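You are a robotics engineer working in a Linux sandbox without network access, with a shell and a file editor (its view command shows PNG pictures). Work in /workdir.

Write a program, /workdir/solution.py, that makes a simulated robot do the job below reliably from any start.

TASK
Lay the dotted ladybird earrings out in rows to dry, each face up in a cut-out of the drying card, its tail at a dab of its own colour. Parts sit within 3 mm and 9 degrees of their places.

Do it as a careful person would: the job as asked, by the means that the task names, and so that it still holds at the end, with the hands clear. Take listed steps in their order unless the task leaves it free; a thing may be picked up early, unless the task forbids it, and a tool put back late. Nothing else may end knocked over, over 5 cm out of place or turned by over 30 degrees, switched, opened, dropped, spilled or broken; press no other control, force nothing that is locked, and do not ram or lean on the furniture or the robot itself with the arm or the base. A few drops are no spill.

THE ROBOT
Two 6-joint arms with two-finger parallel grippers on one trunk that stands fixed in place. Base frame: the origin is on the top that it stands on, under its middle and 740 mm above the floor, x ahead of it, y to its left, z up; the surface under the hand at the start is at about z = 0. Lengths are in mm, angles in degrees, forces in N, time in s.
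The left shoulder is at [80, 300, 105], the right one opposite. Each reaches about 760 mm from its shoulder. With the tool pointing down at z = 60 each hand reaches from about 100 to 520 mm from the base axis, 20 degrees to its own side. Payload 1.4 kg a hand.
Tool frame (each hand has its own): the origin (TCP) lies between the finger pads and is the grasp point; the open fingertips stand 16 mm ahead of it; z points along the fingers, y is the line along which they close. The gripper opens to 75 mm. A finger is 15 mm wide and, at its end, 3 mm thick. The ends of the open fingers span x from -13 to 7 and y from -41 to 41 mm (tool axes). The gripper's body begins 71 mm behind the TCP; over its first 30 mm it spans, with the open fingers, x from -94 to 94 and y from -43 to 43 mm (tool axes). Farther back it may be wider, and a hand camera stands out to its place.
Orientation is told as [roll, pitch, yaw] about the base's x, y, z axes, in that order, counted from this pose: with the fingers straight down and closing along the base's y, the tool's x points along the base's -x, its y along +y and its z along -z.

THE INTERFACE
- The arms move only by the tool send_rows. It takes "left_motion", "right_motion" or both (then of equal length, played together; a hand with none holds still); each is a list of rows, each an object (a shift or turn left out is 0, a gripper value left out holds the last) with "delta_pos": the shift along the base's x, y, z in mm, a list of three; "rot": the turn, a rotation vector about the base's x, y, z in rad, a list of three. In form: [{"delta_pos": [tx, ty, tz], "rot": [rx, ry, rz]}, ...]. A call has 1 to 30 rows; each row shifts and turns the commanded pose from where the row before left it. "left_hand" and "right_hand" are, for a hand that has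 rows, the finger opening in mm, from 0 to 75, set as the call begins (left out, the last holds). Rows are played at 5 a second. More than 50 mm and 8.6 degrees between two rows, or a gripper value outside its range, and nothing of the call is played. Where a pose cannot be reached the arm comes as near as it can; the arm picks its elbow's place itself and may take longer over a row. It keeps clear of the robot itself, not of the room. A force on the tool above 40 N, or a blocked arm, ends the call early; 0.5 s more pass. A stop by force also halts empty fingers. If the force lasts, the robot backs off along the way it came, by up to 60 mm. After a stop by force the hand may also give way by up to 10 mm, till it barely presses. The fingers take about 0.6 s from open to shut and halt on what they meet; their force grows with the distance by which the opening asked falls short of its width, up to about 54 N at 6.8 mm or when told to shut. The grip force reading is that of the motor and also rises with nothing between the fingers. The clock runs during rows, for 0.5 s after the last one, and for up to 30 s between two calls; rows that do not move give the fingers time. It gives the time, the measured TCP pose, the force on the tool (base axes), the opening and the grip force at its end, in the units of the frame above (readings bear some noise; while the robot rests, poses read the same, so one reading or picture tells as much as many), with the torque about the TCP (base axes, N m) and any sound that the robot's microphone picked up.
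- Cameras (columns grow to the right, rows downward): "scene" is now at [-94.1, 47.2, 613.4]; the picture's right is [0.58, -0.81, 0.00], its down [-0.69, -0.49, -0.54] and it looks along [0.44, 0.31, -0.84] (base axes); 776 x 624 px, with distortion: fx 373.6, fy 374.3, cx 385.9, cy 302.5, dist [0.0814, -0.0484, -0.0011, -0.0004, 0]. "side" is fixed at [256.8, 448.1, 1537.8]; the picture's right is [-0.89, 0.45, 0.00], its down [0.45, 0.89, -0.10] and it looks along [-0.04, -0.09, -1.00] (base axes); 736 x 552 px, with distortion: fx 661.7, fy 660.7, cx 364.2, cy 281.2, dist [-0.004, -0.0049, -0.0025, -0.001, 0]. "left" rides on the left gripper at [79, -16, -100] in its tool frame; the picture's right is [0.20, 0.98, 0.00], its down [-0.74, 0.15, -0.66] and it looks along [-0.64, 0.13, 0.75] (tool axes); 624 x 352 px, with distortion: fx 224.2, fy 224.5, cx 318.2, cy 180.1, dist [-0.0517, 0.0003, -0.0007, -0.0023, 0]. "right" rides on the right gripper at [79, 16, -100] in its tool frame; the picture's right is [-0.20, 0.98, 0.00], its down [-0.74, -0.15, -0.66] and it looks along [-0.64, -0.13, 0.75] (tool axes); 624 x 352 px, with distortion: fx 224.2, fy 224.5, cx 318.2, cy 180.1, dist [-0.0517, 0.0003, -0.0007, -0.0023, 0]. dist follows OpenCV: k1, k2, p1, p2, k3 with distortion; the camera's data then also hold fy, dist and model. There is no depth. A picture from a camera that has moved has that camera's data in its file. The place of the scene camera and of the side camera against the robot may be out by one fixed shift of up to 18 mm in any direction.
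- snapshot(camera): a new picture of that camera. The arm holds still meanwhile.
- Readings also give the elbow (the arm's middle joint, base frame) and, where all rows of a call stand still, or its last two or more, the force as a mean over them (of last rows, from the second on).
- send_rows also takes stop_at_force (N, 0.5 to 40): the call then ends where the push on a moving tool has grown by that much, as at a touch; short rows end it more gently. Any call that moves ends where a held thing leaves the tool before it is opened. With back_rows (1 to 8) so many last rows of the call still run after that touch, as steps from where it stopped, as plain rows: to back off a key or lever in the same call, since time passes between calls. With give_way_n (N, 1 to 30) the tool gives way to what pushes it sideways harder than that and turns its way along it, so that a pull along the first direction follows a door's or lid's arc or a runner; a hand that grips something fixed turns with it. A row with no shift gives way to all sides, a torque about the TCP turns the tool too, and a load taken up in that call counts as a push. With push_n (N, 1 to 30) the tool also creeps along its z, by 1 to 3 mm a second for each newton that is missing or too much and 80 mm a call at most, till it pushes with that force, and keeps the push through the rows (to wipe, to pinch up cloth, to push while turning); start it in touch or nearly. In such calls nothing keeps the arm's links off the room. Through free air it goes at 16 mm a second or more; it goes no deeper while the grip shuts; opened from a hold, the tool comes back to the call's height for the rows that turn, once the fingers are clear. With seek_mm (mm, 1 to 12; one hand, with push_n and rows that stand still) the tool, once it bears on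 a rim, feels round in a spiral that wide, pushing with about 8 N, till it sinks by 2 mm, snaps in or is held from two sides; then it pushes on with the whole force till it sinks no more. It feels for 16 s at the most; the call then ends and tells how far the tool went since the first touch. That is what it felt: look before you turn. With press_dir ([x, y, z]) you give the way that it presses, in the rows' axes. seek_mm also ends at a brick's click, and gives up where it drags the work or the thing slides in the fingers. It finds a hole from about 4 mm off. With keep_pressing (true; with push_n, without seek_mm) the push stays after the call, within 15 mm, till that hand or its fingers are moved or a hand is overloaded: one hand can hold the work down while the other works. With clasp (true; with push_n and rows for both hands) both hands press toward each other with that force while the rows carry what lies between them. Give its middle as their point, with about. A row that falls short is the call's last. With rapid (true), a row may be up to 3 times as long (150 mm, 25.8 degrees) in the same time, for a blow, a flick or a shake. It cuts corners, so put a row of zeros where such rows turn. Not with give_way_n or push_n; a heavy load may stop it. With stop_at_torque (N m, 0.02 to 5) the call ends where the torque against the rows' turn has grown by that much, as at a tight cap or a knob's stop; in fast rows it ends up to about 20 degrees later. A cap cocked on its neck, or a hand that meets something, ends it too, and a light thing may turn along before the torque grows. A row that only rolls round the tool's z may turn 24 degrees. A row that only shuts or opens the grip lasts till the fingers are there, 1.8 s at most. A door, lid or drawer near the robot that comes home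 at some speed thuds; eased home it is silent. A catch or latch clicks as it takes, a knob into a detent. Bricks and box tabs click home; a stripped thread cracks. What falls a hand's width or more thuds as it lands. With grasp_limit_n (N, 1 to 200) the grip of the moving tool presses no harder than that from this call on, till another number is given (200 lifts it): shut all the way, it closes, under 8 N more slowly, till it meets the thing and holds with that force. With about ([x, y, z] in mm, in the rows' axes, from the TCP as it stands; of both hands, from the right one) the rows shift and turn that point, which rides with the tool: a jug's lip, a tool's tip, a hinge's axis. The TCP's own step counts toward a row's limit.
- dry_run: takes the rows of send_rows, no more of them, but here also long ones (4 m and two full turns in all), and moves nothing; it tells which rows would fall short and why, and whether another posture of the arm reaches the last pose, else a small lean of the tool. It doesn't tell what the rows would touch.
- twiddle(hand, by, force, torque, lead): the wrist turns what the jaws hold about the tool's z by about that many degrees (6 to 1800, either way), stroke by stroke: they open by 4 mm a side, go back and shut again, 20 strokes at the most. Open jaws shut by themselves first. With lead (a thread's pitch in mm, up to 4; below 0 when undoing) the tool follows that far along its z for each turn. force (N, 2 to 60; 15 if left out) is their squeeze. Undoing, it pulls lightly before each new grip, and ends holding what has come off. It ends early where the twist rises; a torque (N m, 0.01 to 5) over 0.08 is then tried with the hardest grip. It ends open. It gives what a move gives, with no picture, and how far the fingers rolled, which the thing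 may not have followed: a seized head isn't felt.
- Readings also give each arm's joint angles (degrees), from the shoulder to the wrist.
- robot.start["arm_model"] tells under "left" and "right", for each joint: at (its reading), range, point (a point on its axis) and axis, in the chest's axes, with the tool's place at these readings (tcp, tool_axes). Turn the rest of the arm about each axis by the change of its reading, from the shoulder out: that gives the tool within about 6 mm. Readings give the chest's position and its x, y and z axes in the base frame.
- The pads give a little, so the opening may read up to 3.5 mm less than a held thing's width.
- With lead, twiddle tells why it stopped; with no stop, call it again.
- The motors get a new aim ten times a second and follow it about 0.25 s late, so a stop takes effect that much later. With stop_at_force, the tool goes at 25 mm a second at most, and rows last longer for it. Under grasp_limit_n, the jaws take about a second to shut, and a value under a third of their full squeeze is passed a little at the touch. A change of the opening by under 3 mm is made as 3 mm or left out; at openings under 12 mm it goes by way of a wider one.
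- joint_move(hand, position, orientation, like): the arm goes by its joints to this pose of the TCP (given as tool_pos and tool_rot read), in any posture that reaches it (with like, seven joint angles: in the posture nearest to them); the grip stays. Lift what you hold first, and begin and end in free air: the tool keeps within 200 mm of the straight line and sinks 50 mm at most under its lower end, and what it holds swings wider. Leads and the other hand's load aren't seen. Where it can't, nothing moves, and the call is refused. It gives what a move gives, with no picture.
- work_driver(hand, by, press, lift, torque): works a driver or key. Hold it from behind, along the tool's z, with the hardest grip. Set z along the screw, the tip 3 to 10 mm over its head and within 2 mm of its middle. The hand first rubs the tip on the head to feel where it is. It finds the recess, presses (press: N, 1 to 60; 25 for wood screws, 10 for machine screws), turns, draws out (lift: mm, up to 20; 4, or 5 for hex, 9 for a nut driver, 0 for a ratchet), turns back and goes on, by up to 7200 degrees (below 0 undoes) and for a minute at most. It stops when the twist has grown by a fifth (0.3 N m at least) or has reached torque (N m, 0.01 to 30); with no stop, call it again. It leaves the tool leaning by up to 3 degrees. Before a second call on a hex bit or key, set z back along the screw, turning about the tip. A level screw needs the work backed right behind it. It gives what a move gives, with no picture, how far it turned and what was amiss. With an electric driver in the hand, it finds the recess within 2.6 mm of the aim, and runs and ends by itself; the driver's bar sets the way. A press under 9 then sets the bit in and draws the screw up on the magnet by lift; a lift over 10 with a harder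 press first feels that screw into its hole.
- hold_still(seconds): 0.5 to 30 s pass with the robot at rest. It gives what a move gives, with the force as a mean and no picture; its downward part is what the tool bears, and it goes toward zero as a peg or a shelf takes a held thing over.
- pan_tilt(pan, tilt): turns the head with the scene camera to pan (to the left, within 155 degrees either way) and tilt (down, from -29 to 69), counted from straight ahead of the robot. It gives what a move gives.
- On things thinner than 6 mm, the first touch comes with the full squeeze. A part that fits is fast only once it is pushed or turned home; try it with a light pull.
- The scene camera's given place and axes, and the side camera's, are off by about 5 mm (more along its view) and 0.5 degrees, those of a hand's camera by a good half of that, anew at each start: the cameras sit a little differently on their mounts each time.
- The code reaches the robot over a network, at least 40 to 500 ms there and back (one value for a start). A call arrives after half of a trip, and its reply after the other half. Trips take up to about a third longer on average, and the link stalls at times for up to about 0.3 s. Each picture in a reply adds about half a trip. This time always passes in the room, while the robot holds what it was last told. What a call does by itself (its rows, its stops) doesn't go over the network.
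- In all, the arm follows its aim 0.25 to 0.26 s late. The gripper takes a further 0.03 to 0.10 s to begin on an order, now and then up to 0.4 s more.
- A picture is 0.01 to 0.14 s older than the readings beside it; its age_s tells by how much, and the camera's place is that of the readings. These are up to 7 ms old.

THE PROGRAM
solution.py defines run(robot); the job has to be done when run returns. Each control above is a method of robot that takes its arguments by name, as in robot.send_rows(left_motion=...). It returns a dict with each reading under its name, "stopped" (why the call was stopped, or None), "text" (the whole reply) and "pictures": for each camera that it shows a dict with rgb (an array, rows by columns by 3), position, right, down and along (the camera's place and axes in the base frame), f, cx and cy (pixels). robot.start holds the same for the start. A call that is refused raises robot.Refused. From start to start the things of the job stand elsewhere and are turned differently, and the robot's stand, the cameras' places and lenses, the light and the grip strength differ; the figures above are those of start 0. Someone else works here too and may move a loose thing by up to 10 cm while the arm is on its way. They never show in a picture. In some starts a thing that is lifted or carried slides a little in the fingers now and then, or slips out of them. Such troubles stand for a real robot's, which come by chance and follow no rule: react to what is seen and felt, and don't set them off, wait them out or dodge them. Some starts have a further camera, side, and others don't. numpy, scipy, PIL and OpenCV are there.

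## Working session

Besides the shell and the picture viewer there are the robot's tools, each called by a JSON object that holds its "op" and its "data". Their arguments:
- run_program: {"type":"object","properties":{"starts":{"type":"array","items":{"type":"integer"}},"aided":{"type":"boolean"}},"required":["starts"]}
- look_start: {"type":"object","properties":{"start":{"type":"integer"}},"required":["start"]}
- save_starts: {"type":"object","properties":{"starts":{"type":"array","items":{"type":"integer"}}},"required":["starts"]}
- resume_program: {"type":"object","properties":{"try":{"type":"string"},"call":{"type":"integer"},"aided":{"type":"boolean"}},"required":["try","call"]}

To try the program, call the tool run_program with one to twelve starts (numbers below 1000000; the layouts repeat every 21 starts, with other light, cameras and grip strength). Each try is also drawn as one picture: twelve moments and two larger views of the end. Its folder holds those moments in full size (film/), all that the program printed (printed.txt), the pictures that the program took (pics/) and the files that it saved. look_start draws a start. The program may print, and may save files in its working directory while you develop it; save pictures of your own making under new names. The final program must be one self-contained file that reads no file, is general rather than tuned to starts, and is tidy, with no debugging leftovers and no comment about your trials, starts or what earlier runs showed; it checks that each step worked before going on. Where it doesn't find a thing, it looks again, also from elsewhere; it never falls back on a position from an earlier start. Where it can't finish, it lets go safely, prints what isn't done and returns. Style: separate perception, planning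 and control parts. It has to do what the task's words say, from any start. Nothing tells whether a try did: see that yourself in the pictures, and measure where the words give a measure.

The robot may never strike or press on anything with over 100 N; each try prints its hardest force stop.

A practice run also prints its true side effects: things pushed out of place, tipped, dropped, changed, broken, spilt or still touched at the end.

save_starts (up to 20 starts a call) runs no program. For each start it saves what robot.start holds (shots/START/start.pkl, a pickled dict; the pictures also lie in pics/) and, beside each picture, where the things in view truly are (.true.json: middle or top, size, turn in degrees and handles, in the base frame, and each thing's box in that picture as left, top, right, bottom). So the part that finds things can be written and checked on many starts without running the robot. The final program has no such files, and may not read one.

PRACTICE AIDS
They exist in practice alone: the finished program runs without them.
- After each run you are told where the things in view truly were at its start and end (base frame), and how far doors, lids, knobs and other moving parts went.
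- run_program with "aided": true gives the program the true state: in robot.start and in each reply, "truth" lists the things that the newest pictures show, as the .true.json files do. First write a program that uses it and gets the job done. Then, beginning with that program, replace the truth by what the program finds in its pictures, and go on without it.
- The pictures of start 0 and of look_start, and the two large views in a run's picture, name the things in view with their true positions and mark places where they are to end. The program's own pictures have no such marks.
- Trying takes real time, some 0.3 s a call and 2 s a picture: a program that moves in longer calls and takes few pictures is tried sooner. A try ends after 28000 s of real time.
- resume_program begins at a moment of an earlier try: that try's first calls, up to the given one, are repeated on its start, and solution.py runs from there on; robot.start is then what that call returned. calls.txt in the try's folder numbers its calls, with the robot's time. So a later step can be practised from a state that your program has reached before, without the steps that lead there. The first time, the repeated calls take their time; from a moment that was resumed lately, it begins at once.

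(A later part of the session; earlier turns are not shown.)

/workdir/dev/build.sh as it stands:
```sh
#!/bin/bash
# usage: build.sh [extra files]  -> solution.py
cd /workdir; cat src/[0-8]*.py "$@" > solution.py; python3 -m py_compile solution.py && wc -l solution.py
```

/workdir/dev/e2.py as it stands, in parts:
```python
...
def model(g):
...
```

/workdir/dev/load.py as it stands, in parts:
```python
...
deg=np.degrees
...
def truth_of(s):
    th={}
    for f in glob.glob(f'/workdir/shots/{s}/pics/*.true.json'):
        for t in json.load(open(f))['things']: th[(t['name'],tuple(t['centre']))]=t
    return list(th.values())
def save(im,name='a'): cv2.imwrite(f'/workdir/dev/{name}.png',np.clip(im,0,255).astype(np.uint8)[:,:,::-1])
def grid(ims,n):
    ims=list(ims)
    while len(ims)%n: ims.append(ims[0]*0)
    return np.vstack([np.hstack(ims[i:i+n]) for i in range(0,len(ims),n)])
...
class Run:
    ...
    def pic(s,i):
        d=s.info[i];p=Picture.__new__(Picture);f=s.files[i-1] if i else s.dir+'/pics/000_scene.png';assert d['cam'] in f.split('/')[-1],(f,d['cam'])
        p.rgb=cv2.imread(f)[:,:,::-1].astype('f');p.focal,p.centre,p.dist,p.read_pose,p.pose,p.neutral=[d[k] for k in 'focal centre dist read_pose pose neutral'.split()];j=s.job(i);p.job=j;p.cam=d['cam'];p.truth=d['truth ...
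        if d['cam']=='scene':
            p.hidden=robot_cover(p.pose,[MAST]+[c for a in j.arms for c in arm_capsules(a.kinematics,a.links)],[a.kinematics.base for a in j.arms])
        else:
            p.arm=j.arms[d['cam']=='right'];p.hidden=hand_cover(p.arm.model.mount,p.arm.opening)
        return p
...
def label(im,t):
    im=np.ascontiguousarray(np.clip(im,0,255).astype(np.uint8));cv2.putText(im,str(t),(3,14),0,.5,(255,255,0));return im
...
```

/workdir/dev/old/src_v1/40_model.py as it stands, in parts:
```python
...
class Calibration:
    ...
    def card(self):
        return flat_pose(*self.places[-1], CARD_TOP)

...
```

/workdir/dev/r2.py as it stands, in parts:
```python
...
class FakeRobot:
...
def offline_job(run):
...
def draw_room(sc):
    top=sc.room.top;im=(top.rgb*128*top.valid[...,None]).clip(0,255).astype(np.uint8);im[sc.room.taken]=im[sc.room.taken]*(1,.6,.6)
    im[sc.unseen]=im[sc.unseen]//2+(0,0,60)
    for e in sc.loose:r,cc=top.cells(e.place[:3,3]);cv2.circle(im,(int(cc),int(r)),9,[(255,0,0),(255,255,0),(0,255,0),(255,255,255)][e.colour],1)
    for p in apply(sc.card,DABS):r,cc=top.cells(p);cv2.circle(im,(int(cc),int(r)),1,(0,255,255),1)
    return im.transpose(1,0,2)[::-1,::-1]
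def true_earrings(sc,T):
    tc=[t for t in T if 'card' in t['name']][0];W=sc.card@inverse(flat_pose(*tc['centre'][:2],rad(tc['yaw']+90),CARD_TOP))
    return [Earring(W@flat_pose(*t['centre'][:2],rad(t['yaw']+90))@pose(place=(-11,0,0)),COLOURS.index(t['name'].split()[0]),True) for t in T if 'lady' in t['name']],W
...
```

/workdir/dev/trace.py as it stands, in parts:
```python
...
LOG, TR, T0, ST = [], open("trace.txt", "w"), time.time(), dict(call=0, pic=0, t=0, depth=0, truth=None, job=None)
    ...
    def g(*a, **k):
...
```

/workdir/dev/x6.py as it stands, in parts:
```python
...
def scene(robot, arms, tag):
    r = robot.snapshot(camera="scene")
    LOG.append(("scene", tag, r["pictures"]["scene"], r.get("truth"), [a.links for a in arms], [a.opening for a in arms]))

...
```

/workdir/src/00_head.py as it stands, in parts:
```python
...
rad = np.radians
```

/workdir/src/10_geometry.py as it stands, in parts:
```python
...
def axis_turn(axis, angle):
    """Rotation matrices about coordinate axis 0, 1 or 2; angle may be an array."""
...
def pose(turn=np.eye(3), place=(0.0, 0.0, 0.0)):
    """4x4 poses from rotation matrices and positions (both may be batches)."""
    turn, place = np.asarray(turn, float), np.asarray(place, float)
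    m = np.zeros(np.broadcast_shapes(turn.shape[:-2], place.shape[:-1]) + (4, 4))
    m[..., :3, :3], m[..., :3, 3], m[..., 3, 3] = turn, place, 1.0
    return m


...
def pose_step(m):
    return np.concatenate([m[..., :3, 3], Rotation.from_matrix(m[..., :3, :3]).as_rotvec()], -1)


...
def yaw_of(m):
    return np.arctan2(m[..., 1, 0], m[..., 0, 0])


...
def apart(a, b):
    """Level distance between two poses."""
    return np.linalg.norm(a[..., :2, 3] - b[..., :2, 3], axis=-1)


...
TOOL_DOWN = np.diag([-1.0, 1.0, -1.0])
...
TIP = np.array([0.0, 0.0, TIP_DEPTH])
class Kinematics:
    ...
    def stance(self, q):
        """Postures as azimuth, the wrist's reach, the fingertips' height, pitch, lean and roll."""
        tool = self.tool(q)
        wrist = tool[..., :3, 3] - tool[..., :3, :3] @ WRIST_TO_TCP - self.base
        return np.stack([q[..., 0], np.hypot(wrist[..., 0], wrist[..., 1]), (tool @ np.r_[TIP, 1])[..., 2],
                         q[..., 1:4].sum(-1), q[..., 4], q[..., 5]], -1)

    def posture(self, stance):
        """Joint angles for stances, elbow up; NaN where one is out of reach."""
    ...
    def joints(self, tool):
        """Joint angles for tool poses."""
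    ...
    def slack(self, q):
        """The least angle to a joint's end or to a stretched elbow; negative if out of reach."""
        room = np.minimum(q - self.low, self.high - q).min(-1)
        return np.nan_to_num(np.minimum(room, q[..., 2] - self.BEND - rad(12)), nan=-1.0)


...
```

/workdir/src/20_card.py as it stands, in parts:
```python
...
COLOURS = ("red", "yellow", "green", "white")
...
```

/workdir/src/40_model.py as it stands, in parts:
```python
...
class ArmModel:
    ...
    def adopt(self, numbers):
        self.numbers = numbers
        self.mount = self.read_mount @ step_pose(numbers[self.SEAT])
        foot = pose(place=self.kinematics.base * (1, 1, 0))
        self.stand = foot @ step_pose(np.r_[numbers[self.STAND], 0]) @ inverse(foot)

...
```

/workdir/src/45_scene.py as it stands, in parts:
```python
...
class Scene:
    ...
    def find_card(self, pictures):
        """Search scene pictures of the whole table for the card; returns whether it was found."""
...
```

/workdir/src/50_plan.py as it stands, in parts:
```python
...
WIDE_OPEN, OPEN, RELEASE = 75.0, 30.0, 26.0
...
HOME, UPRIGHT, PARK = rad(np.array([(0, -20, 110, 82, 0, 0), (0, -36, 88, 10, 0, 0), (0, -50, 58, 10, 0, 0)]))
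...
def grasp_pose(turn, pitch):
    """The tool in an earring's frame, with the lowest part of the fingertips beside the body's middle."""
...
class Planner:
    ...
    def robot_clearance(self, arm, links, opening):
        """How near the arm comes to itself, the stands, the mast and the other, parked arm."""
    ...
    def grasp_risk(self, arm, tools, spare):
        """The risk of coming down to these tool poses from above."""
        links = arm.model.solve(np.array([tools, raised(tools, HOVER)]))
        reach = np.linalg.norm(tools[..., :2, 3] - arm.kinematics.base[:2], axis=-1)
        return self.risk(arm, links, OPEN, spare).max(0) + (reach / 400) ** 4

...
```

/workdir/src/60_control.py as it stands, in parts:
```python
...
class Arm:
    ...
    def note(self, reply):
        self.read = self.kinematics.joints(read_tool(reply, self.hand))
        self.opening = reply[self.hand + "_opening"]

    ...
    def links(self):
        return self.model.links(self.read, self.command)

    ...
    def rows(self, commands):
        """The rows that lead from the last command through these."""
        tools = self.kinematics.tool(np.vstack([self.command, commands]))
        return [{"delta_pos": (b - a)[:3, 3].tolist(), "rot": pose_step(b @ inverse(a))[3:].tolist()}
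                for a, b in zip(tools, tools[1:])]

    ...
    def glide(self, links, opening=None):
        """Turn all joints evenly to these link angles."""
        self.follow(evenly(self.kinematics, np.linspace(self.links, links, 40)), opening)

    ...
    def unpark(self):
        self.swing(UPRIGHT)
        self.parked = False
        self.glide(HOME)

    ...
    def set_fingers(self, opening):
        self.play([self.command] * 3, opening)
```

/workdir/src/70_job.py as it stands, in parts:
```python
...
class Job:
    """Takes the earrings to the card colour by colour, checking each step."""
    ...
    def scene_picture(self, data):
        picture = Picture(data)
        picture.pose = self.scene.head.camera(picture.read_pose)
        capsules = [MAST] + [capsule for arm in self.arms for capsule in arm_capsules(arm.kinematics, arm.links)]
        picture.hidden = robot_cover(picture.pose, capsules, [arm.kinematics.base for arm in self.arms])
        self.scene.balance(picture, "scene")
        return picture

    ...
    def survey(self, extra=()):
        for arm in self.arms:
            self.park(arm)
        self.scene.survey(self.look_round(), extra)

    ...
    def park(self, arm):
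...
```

```bash
cd /workdir; cat > dev/h3.py <<'E'
exec(open('/workdir/dev/r2.py').read().split("if __name__")[0])
def layout(s):
    """job with surveyed room, true earrings"""
    if s in (2,3,4,5,8,11,13,16):
        R=Run('018_start%d'%s);P=[R.pic(k) for k in (1,2,3)];job=Job(FakeRobot(R.start));first=job.scene_picture(R.start['pictures']['scene'])
        for a in job.arms:a.read=a.command=PARK;a.parked=True
        for p in P:p.pose=p.read_pose
        job.scene.find_card(P);job.scene.survey(P,[first]);T={}
        for d in R.info.values():
            for e in d['truth'] or []:
                if 'lady' not in e['name'] and e['name'] not in T: T[e['name']]=e
        T=list({(e['name'],tuple(e['centre'])):e for e in R.start['truth']+sum((p.truth for p in P),[])}.values())
    else: job,P,T,ok=offline_job('014_start10' if s==10 else '013_start%d'%s)
    T=list({(e['name'],tuple(e['centre'])):e for e in T+truth_of(s) if 'lady' in e['name'] or 'card' in e['name']}.values())
    sc=job.scene;E,W=true_earrings(sc,T);U=[]
    for e in E:
        if all(apart(e.place,u.place)>8 for u in U):U.append(e)
    job.listed=sc.loose;sc.loose=U
    for a in job.arms:a.calibrated=True;a.model.numbers=a.model.USUAL.copy();a.model.numbers[a.model.STAND[:2]]=(W[:3,:3]@np.r_[a.kinematics.base[:2],0]+W[:3,3])[:2]-a.kinematics.base[:2];a.model.adopt(a.model.numbers)
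    job.W=W;return job
def gset(skews,pitches,leans=(0,)):
    e,s,p,l=(g.ravel() for g in np.meshgrid((0,180),skews,pitches,leans));G=grasp_pose(rad(e+s),rad(p))
    G=G@pose(place=TIP)@pose(axis_turn(0,rad(l)))@pose(place=-TIP);G=pose(place=np.c_[0*l,0*l,15*np.abs(np.sin(rad(l)))])@G
    return G,np.c_[e,s,p,l]
if __name__=='__main__':
  P7=(0,10,-10,20,-20,29,-29);S7=(0,13,-13,26,-26,39,-39);SA=S7+(52,-52,65,-65,78,-78,90)
  sets=[gset(S7,P7),gset(SA,P7),gset(SA,P7+(38,-38,47,-47)),gset(SA,P7+(38,-38),(0,12,-12))]
  for s in map(int,sys.argv[1:]):
    job=layout(s);pl=job.planner;print('==',s,len(job.scene.loose),np.array(job.scene.room.walls),pose_step(job.W)[:2])
    for e in job.scene.loose:
        out=[]
        for k,(G,N) in enumerate(sets):
            r=np.array([pl.grasp_risk(a,e.place@G,e) for a in job.arms]);h,i=np.unravel_index(r.argmin(),r.shape);out.append('%s%s %.0f n%d'%('LR'[h],tuple(N[i].tolist()),r.min(),(r<12).sum()))
            if k==0 and r.min()<5:break
        if len(out)>1:print('  ',COLOURS[e.colour][0],e.place[:2,3].round(),round(deg(yaw_of(e.place))),' | '.join(out))
E
(python3 dev/h3.py 0 1 2 3 4 5 6 7 8 9 10 > /tmp/a.txt &  python3 dev/h3.py 11 12 13 14 15 16 17 18 19 20 > /tmp/b.txt; wait); cat /tmp/a.txt /tmp/b.txt
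```

```text
== 0 15 [inf inf] [-9.92 -2.93]
   y [225. 768.] -154 L(0, -13, 29, 0) 15 n0 | L(0, -13, 29, 0) 15 n0 | L(180, -26, -47, 0) 5 n3 | L(180, 65, -10, 12) 8 n7
   g [136. 301.] 83 L(0, -13, 29, 0) 21 n0 | L(0, -13, 29, 0) 21 n0 | L(0, -13, 29, 0) 21 n0 | L(180, 26, 29, 12) 7 n6
   g [233. 647.] -13 L(180, 13, 29, 0) 21 n0 | L(180, 13, 29, 0) 21 n0 | L(0, 13, -47, 0) 6 n2 | L(180, -39, 29, 12) 9 n5
   w [351. 669.] 17 L(180, -26, 29, 0) 1320 n0 | L(180, -26, 29, 0) 1320 n0 | L(0, -13, -47, 0) 1245 n0 | L(180, -65, 29, 12) 1260 n0
   w [339. 624.] 3 L(180, -13, 29, 0) 1277 n0 | L(180, -13, 29, 0) 1277 n0 | L(0, 0, -47, 0) 1205 n0 | L(180, -65, 29, 12) 1205 n0
   y [409. 512.] 102 L(180, -13, 29, 0) 1495 n0 | L(180, -13, 29, 0) 1495 n0 | L(0, -78, -47, 0) 1493 n0 | L(0, 39, 10, 12) 1475 n0
== 1 15 [inf inf] [5.37 6.47]
   y [245. 382.] -141 L(0, 26, 29, 0) 23 n0 | L(0, 26, 29, 0) 23 n0 | L(0, 26, 29, 0) 23 n0 | L(180, 78, 29, 12) 15 n0
   g [261. 446.] -38 L(180, 26, 29, 0) 1062 n0 | L(0, -65, 29, 0) 1060 n0 | L(0, 26, -47, 0) 37 n0 | L(180, -26, 29, 12) 31 n0
   w [421. 377.] -163 L(180, -39, 10, 0) 1101 n0 | L(180, -39, 10, 0) 1101 n0 | L(180, 78, -47, 0) 1064 n0 | L(180, -39, 10, -12) 1073 n0
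   w [ 422. -128.] -105 R(180, 39, 29, 0) 8 n2 | R(180, 65, 29, 0) 2 n7 | R(180, -52, -47, 0) 2 n16 | R(180, 65, 29, 12) 2 n55
== 2 15 [  inf 482.5] [-6.6  5.7]
   w [ 417. -124.] 58 R(180, 26, 29, 0) 5 n4 | R(0, 78, 29, 0) 1 n14 | R(0, 78, 29, 0) 1 n30 | R(0, 78, 20, 12) 1 n92
== 3 15 [  inf 612.5] [ 4.76 -9.35]
   y [ -9. 334.] 66 L(180, -26, 29, 0) 17 n0 | L(180, -26, 29, 0) 17 n0 | L(180, -26, 29, 0) 17 n0 | L(0, 26, 29, 12) 9 n2
   g [ 425. -114.] -149 L(0, -13, 29, 0) 6 n5 | R(0, -65, 29, 0) 1 n32 | R(0, -65, 29, 0) 1 n65 | R(180, -78, -38, -12) 1 n179
== 4 15 [ inf 535.] [-5.25  9.81]
   w [435.  33.] -81 L(0, -39, 10, 0) 6 n3 | L(0, -52, 29, 0) 2 n19 | L(0, 90, -38, 0) 2 n45 | L(0, 13, -38, -12) 2 n170
== 5 15 [ inf 530.] [10.47  5.12]
   r [ 203. -313.] 3 R(0, 39, 29, 0) 10 n6 | R(180, -78, 0, 0) 2 n64 | R(0, -78, -38, 0) 2 n70 | R(180, -78, -10, -12) 1 n188
== 6 16 [inf inf] [ 6.2  10.55]
   y [393. 358.] 103 L(180, 13, 29, 0) 1076 n0 | L(180, 13, 29, 0) 1076 n0 | L(0, -13, -47, 0) 1058 n0 | L(180, 26, 29, -12) 1059 n0
   g [261. 303.] -76 L(0, 0, 20, 0) 9 n3 | L(0, 0, 20, 0) 9 n3 | L(180, -52, -47, 0) 8 n5 | L(0, -26, 29, -12) 5 n24
   w [449. 331.] 30 L(180, 26, 29, 0) 1051 n0 | L(180, 78, 29, 0) 39 n0 | L(0, 52, -47, 0) 33 n0 | L(180, 26, 29, 12) 23 n0
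   g [ 545. -292.] 150 R(180, 26, -29, 0) 19 n0 | R(180, 26, -29, 0) 19 n0 | R(180, 26, -47, 0) 14 n0 | R(180, 26, -38, 0) 15 n0
   w [ 350. -315.] 95 R(0, -39, 29, 0) 17 n0 | R(0, -39, 29, 0) 17 n0 | R(180, 0, -47, 0) 16 n0 | R(0, -52, 29, 12) 7 n8
   r [ 181. -335.] 134 R(180, -39, 29, 0) 11 n1 | R(180, 90, 20, 0) 8 n19 | R(180, 90, 20, 0) 8 n19 | R(0, -52, 10, -12) 6 n50
== 7 15 [inf inf] [ 2.26 -7.65]
   r [117. 209.] 13 L(0, -13, 10, 0) 10 n3 | L(0, -13, 10, 0) 10 n3 | L(0, -13, 10, 0) 10 n3 | L(0, -13, 0, -12) 9 n6
   y [342. 679.] -17 L(180, 13, 29, 0) 1285 n0 | L(180, 13, 29, 0) 1285 n0 | L(0, 13, -47, 0) 1216 n0 | L(180, 13, 38, 0) 1238 n0
   g [282. 618.] 119 L(0, 39, 29, 0) 1111 n0 | L(0, 52, 29, 0) 1105 n0 | L(180, 65, -47, 0) 1064 n0 | L(0, 0, 29, 12) 1064 n0
   w [418. 576.] -3 L(180, -26, 29, 0) 1667 n0 | L(0, -78, 29, 0) 1657 n0 | L(0, 0, -47, 0) 1531 n0 | L(180, -65, 29, 12) 1532 n0
   g [ 20. 414.] 85 L(0, 26, 29, 0) 7 n7 | L(0, 26, 29, 0) 7 n8 | L(0, 26, 29, 0) 7 n8 | L(0, 13, 29, 12) 6 n20
   w [345. 545.] 27 L(180, -39, 29, 0) 1301 n0 | L(180, -39, 29, 0) 1301 n0 | L(0, -26, -47, 0) 1218 n0 | L(0, 90, 29, 12) 1223 n0
   y [425. 459.] -92 L(0, 39, 29, 0) 1352 n0 | L(0, 52, 10, 0) 1327 n0 | L(180, 13, -47, 0) 1304 n0 | L(0, 39, 10, -12) 1290 n0
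== 8 15 [ inf 435.] [-8.11  7.49]
   y [ 37. 190.] -94 L(0, 0, 20, 0) 1019 n0 | L(0, 0, 20, 0) 1019 n0 | L(0, 0, 20, 0) 1019 n0 | L(0, 13, 0, -12) 24 n0
== 9 15 [inf inf] [-1.94  9.51]
   y [301. 666.] -24 L(180, 26, 29, 0) 1147 n0 | L(180, 26, 29, 0) 1147 n0 | L(0, 26, -47, 0) 1098 n0 | L(180, -26, 29, 12) 1114 n0
   w [259. 663.] -101 L(180, -13, -29, 0) 1093 n0 | L(0, -78, 29, 0) 1055 n0 | L(180, -78, -47, 0) 28 n0 | L(180, 52, 29, 12) 35 n0
   w [284. 510.] 52 L(0, -39, -29, 0) 1159 n0 | L(180, -65, 29, 0) 1112 n0 | L(0, -52, -47, 0) 1064 n0 | L(0, 65, 29, 12) 1067 n0
   y [341. 331.] 39 L(180, 39, 29, 0) 1071 n0 | L(180, 90, 0, 0) 1058 n0 | L(0, 52, -47, 0) 37 n0 | L(180, 90, 0, -12) 34 n0
== 10 15 [800.  862.5] [ -1.81 -10.82]
   y [363. 520.] 111 L(0, 39, 29, 0) 14 n0 | L(0, 52, 29, 0) 12 n0 | L(180, 39, -47, 0) 5 n5 | L(0, 0, 29, 12) 2 n44
== 11 15 [427.5 635. ] [-3.1  9.3]
   y [442. 276.] -148 L(0, 26, 29, 0) 5 n1 | L(0, 26, 29, 0) 5 n1 | L(0, 26, 29, 0) 5 n4 | L(0, 26, 20, -12) 3 n20
== 12 16 [ inf 670.] [ 4.32 -3.75]
   y [288. 544.] 89 L(0, -26, -29, 0) 1070 n0 | L(0, 90, 29, 0) 1060 n0 | L(180, 90, -47, 0) 1053 n0 | L(180, 90, -38, -12) 1057 n0
   y [121. 418.] 171 L(180, 26, 0, 0) 7 n1 | L(180, 78, 29, 0) 4 n11 | L(180, 78, 29, 0) 4 n11 | L(180, 52, 20, 12) 2 n37
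   w [322. 439.] 18 L(0, 0, 10, 0) 10 n3 | L(0, 0, 10, 0) 10 n3 | L(0, 0, 10, 0) 10 n3 | L(0, -13, 0, -12) 4 n28
== 13 15 [845.  817.5] [-12.5   -6.46]
== 14 15 [inf inf] [  7.6  -30.44]
   r [ 24. 135.] -51 L(0, 13, 29, 0) 11 n1 | L(180, 78, 10, 0) 8 n8 | L(180, 78, 10, 0) 8 n8 | L(0, -39, -10, -12) 6 n57
   y [197. 748.] -52 L(180, -39, -29, 0) 6 n2 | L(180, 65, 29, 0) 2 n11 | L(180, 65, 29, 0) 2 n27 | L(180, -39, -38, 12) 2 n57
   g [288. 669.] -16 L(180, 13, 29, 0) 1116 n0 | L(180, 13, 29, 0) 1116 n0 | L(0, 26, -47, 0) 1070 n0 | L(180, -26, 29, 12) 1074 n0
   w [506. 672.] 20 L(0, 0, 0, 0) inf n0 | L(0, 0, 0, 0) inf n0 | L(0, -13, -47, 0) 2035 n0 | L(180, -52, 38, 12) 2067 n0
   w [233. 545.] -66 L(180, 39, 29, 0) 26 n0 | L(180, 65, 29, 0) 20 n0 | L(0, 65, -47, 0) 6 n3 | L(180, 0, 29, 12) 6 n9
   y [378. 579.] -58 L(180, 39, 29, 0) 1448 n0 | L(180, 39, 29, 0) 1448 n0 | L(0, 52, -47, 0) 1338 n0 | L(180, 0, 29, 12) 1355 n0
== 15 16 [  inf 422.5] [ 6.36 -4.88]
   y [166. 309.] 29 L(0, 13, -10, 0) 13 n0 | L(180, 90, 20, 0) 6 n7 | L(180, 90, 20, 0) 6 n7 | L(180, 90, 29, 12) 0 n39
   g [306. 335.] -120 L(0, 26, 29, 0) 21 n0 | L(0, 26, 29, 0) 21 n0 | L(0, 26, 29, 0) 21 n0 | L(0, 13, 29, 12) 20 n0
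   g [ 351. -334.] 84 R(0, -26, 29, 0) 1043 n0 | R(0, -65, 10, 0) 1038 n0 | R(0, -13, 38, 0) 57 n0 | R(0, -52, 10, 12) 25 n0
   w [ 397. -340.] -16 R(0, 26, 10, 0) 1051 n0 | R(180, -78, 29, 0) 1039 n0 | R(0, -65, -47, 0) 29 n0 | R(0, 26, 10, 12) 26 n0
   r [ 233. -348.] 20 R(180, 39, 20, 0) 15 n0 | R(180, -78, 29, 0) 6 n8 | R(180, -78, 29, 0) 6 n9 | R(0, 78, 29, 12) 6 n39
   y [450.  98.] -84 L(0, -39, 29, 0) 6 n2 | L(0, -52, 29, 0) 3 n5 | L(0, -52, 29, 0) 3 n10 | L(0, -52, 20, -12) 3 n39
   g [ 151. -350.] 15 R(0, 39, 29, 0) 9 n1 | R(0, 39, 29, 0) 9 n5 | R(0, 39, 29, 0) 9 n5 | R(0, 39, 29, -12) 4 n14
== 16 15 [ inf 430.] [8.86 3.07]
   w [ 460. -193.] -143 R(0, 39, 29, 0) 15 n0 | R(180, 90, 29, 0) 5 n4 | R(180, -26, -47, 0) 4 n7 | R(180, 90, 10, 12) 4 n25
   w [ 516. -299.] -176 R(180, -13, -29, 0) 6 n2 | R(0, 52, 29, 0) 4 n3 | R(180, 39, -47, 0) 2 n14 | R(180, -13, -38, -12) 2 n30
== 17 15 [inf inf] [-8.52  3.55]
   y [395. 550.] 120 L(0, 39, 29, 0) 1533 n0 | L(0, 39, 29, 0) 1533 n0 | L(180, 65, -47, 0) 1427 n0 | L(0, -13, 29, 12) 1421 n0
   y [300. 623.] 139 L(0, 39, 29, 0) 1146 n0 | L(0, 39, 29, 0) 1146 n0 | L(180, 39, -47, 0) 1095 n0 | L(0, -26, 29, 12) 1098 n0
   g [278. 546.] 83 L(0, 26, 29, 0) 1101 n0 | L(0, 90, 29, 0) 1093 n0 | L(0, -78, -47, 0) 1057 n0 | L(0, 26, 29, 12) 1055 n0
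   w [488.  29.] 18 L(180, 13, 29, 0) 7 n4 | L(180, 13, 29, 0) 7 n4 | L(0, 13, -47, 0) 4 n20 | L(0, -26, -38, -12) 3 n44
   w [349. 653.] -91 L(180, -26, -29, 0) 1391 n0 | L(180, 78, 29, 0) 1316 n0 | L(0, 90, -47, 0) 1231 n0 | L(180, 39, 29, 12) 1250 n0
   w [353. 407.] -72 L(0, 0, 20, 0) 1168 n0 | L(0, 0, 20, 0) 1168 n0 | L(0, 0, 20, 0) 1168 n0 | L(0, -13, 29, -12) 1143 n0
   y [365. 497.] -18 L(180, -13, 29, 0) 1392 n0 | L(0, -78, 29, 0) 1365 n0 | L(0, 13, -47, 0) 1296 n0 | L(180, -52, 29, 12) 1293 n0
== 18 15 [ inf 420.] [-9.88 -6.63]
   w [423. 290.] -52 L(0, 39, -10, 0) 5 n6 | L(0, -65, 29, 0) 5 n22 | L(180, -78, -47, 0) 2 n33 | L(0, 65, -38, -12) 1 n64
   g [ 444. -383.] 157 R(180, 39, 0, 0) 1129 n0 | R(180, 90, 29, 0) 1109 n0 | R(180, -78, -47, 0) 1080 n0 | R(180, 78, 29, 12) 1071 n0
   w [ 393. -288.] 3 R(0, -13, -20, 0) 6 n12 | R(180, -52, 29, 0) 3 n16 | R(180, -52, 29, 0) 3 n25 | R(0, -26, -38, 12) 0 n58
   r [ 357. -357.] 21 R(0, 0, 20, 0) 1068 n0 | R(0, 0, 20, 0) 1068 n0 | R(0, 52, 47, 0) 339 n0 | R(0, 39, 38, 12) 110 n0
   y [461. 206.] 119 L(0, -39, 0, 0) 19 n0 | L(180, -78, 29, 0) 11 n2 | L(180, 39, -47, 0) 4 n5 | L(0, -39, 10, 12) 4 n32
== 19 15 [  inf 427.5] [-10.72  -1.23]
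   r [ 114. -337.] -3 R(0, 39, 20, 0) 1040 n0 | R(0, -65, 20, 0) 1029 n0 | R(0, -52, 47, 0) 351 n0 | R(0, -65, 20, 12) 33 n0
   y [257. 356.] 124 L(180, -39, 29, 0) 23 n0 | L(180, -65, 29, 0) 19 n0 | L(180, 90, -47, 0) 13 n0 | L(180, -78, 29, 12) 17 n0
   w [ 413. -242.] 89 R(180, 13, -10, 0) 6 n7 | R(180, 13, -10, 0) 6 n12 | R(0, -78, -47, 0) 2 n20 | R(180, 65, -38, -12) 1 n57
   g [ 494. -289.] 127 R(180, 26, -29, 0) 5 n3 | R(180, 26, -29, 0) 5 n4 | R(180, 39, -47, 0) 3 n9 | R(180, 39, -38, 0) 5 n15
   w [ 357. -321.] -167 R(180, 0, 10, 0) 21 n0 | R(180, 0, 10, 0) 21 n0 | R(0, 78, -47, 0) 19 n0 | R(180, 13, 10, 12) 10 n3
   r [ 266. -337.] -72 R(180, -26, 20, 0) 17 n0 | R(180, -26, 20, 0) 17 n0 | R(0, 39, -47, 0) 17 n0 | R(180, 0, 29, 12) 11 n2
== 20 15 [inf inf] [-3.86  9.47]
   w [ 392. -270.] 33 R(0, -39, -29, 0) 9 n2 | R(0, 90, 29, 0) 0 n6 | R(0, 90, 29, 0) 0 n14 | R(0, 90, 29, 0) 0 n34
   w [406. 359.] 169 L(180, -39, 20, 0) 1092 n0 | L(180, -52, 29, 0) 1064 n0 | L(0, 90, 47, 0) 340 n0 | L(180, -39, 29, -12) 1057 n0
   g [ 415. -309.] 176 R(180, -13, -29, 0) 31 n0 | R(0, -52, 29, 0) 22 n0 | R(180, -52, -47, 0) 14 n0 | R(180, 13, -38, 12) 16 n0
   w [ 433. -374.] 98 R(0, 0, 29, 0) 1127 n0 | R(0, -78, 10, 0) 1110 n0 | R(180, 0, -47, 0) 1088 n0 | R(0, -78, 10, 12) 1081 n0
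   r [ 276. -327.] -117 R(180, 13, 20, 0) 28 n0 | R(180, 13, 20, 0) 28 n0 | R(0, 78, -47, 0) 26 n0 | R(180, 52, 29, 12) 18 n0
```

```bash
cd /workdir; cat > dev/h4.py <<'E'
exec(open('/workdir/dev/h3.py').read().split("if __name__=='__main__':\n  P7")[0])
ims=[]
for s in map(int,sys.argv[1:]):
    job=layout(s);ims.append(label(draw_room(job.scene),'%d %s'%(s,job.scene.room.walls)))
save(grid(ims,2))
E
python3 dev/h4.py 0 1 7 9 14 17 18 20
```

```text
(no output)
```

View /workdir/dev/a.png

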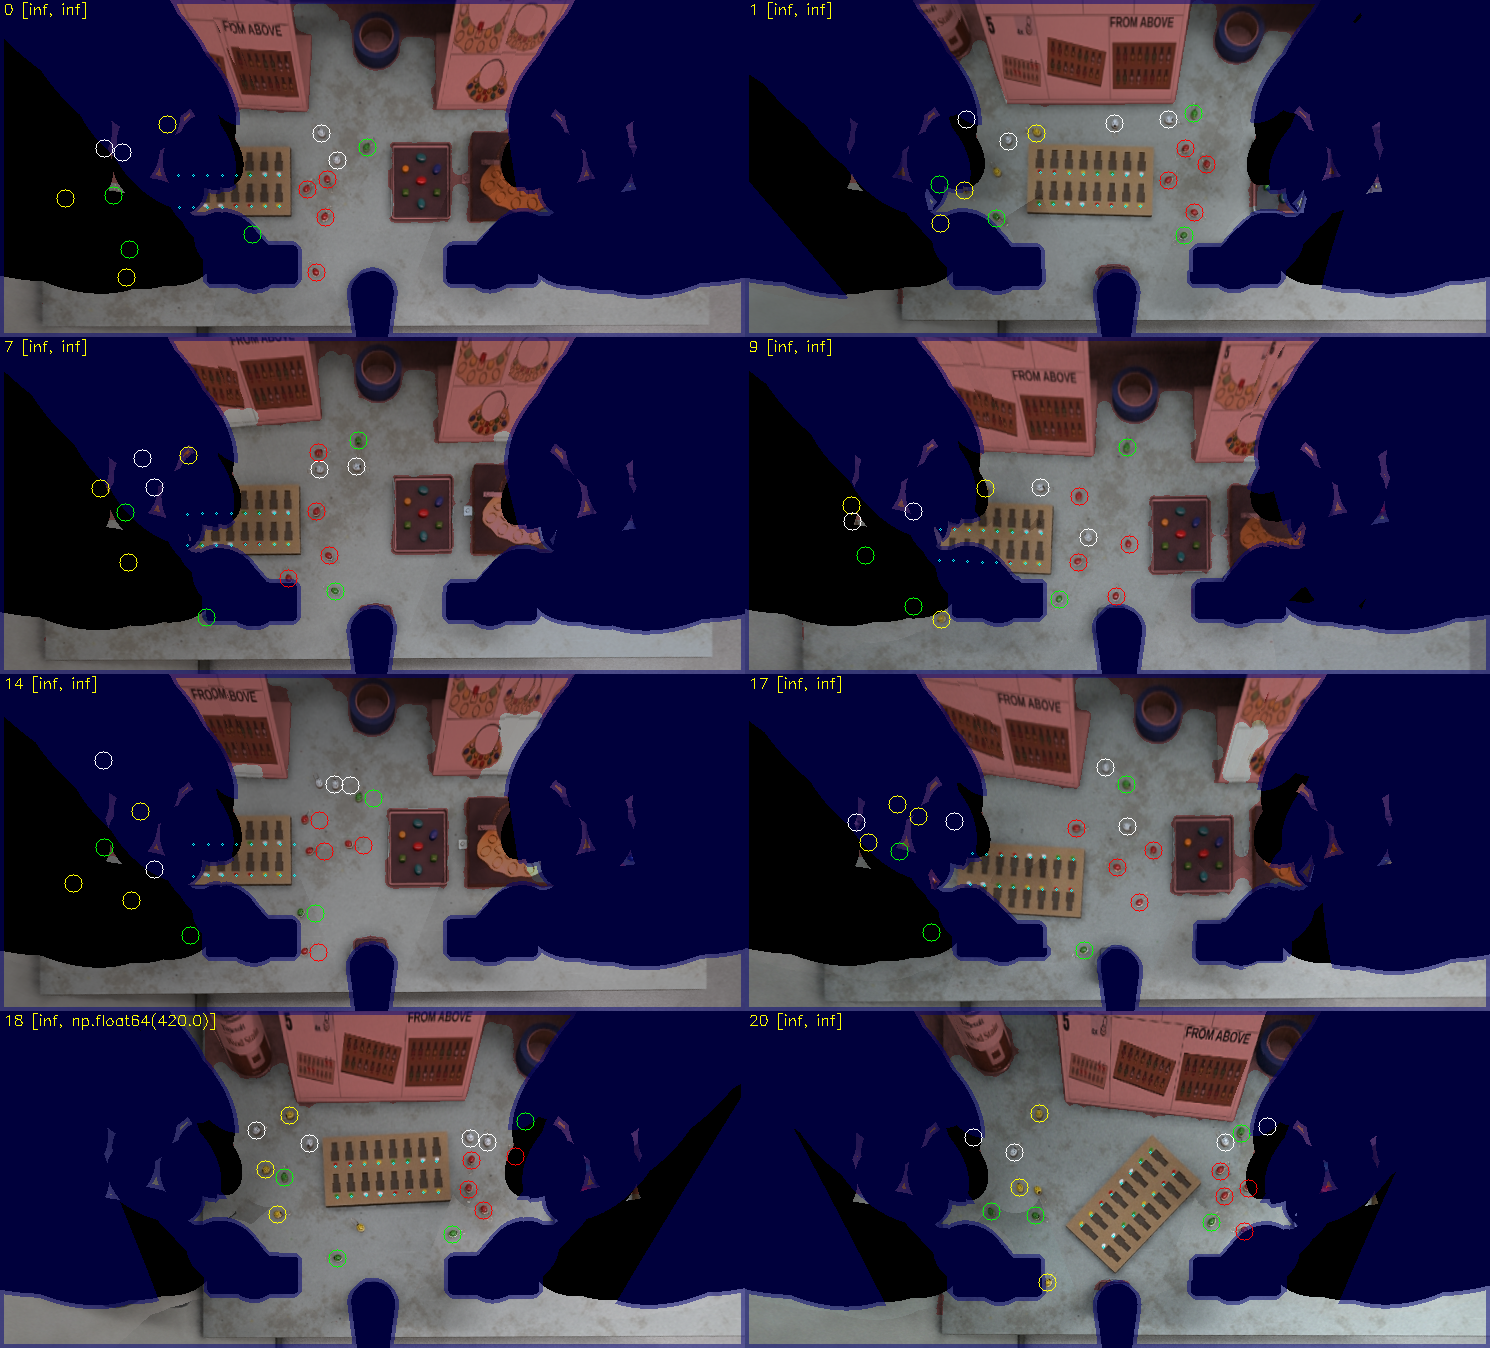

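```bash
cd /workdir; mkdir -p dev/old/src_v4 && cp src/* dev/old/src_v4/; cat > dev/x7.py <<'E'

def probe(robot, arm, count, seed):
    rng = np.random.default_rng(seed); k = arm.kinematics; n = 0
    while n < count:
        mast = n % 5 == 0
        a = rng.uniform(-np.pi, np.pi); d = np.array([np.cos(a), np.sin(a)])
        centre = np.array([-10., 0]) if mast else k.base[:2] + (0, rng.uniform(-70, 70))
        at = centre + 70 * d
        if at[0] < -50: continue
        axes = axis_turn(2, rng.uniform(-np.pi, np.pi)) @ axis_turn(1, rad(rng.uniform(-32, 32))) @ axis_turn(0, rad(rng.choice([0, rng.uniform(-12, 12), rng.uniform(-35, 35)]))) @ TOOL_DOWN
        T = pose(axes, np.r_[at, rng.choice([0, 0, rng.uniform(-5, 45)])] - axes @ TIP)
        Q = k.joints(np.array([pose(place=(*(d * f), 0)) @ T for f in np.linspace(96, -30, 22)]))
        good = k.slack(Q) > rad(2)
        if not good[:14].all(): continue
        Q = Q[:22 if good.all() else good.argmin()]
        c = JOB.planner.robot_clearance(arm, Q, 30.)
        if c[0] < 8 or c.min() > 0: continue
        first = np.argmax(c < 0)
        if first > 10 and rng.random() < .0: continue
        far = k.stance(Q[0]); far[1] += 60; far[2] += 30; far = k.posture(far)
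        if not k.slack(far) > rad(2): continue
        Q = np.vstack([np.linspace(arm.command, far, 7)[1:], Q])
        if JOB.planner.robot_clearance(arm, Q[:6], 30.).min() < 5: continue
        try: r = robot.dry_run(**{arm.hand + "_motion": arm.rows(Q)})["text"]
        except robot.Refused as e: r = "refused " + str(e)
        LOG.append(("dry", arm.hand, arm.opening, Q, r)); n += 1

def short_test(robot, arm):
    k = arm.kinematics
    q = k.joints(pose(TOOL_DOWN, (k.base[0] + 190, k.base[1], 110)))
    def send(tag, rows):
        r = robot.send_rows(**{arm.hand + "_motion": rows}); arm.note(r)
        tr(tag, r[arm.hand + "_tool_pos"], r[arm.hand + "_tool_rot"], [l for l in r["text"].split("\n") if "reach" in l or "command" in l])
    arm.glide(q); z = [{"delta_pos": [0, 0, 0]}] * 3
    send("rest", z)
    send("in 10", [{"delta_pos": [-5, 0, 0]}] * 2 + z); send("out 10", [{"delta_pos": [5, 0, 0]}] * 2 + z)
    send("in 70", [{"delta_pos": [-7, 0, 0]}] * 10 + z); send("stay", z); send("out 70", [{"delta_pos": [7, 0, 0]}] * 10 + z)
    send("in-out 70", [{"delta_pos": [-7, 0, 0]}] * 10 + [{"delta_pos": [7, 0, 0]}] * 10 + z)

def work(self):
    global JOB
    JOB = self
    first = self.scene_picture(self.robot.start["pictures"]["scene"])
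    for arm in self.arms:
        arm.glide(np.r_[arm.links[0], HOME[1:]], OPEN); arm.glide(HOME); arm.park()
    self.survey([first])
    seed = int(abs(self.scene.card[0, 3] * 1000)); arm = self.arms[seed % 2]
    arm.unpark()
    for opening, n in ((30., 330), (0., 90), (75., 40)):
        arm.set_fingers(opening); probe(self.robot, arm, n, seed + int(opening))
    arm.set_fingers(30.); short_test(self.robot, arm)
Job.work = work
_tr = tr
def tr(*a):
    if a[:2] != ("REPLY", "dry_run"): _tr(*a)
E
dev/build.sh dev/trace.py dev/x7.py
```

```text
2172 solution.py
```

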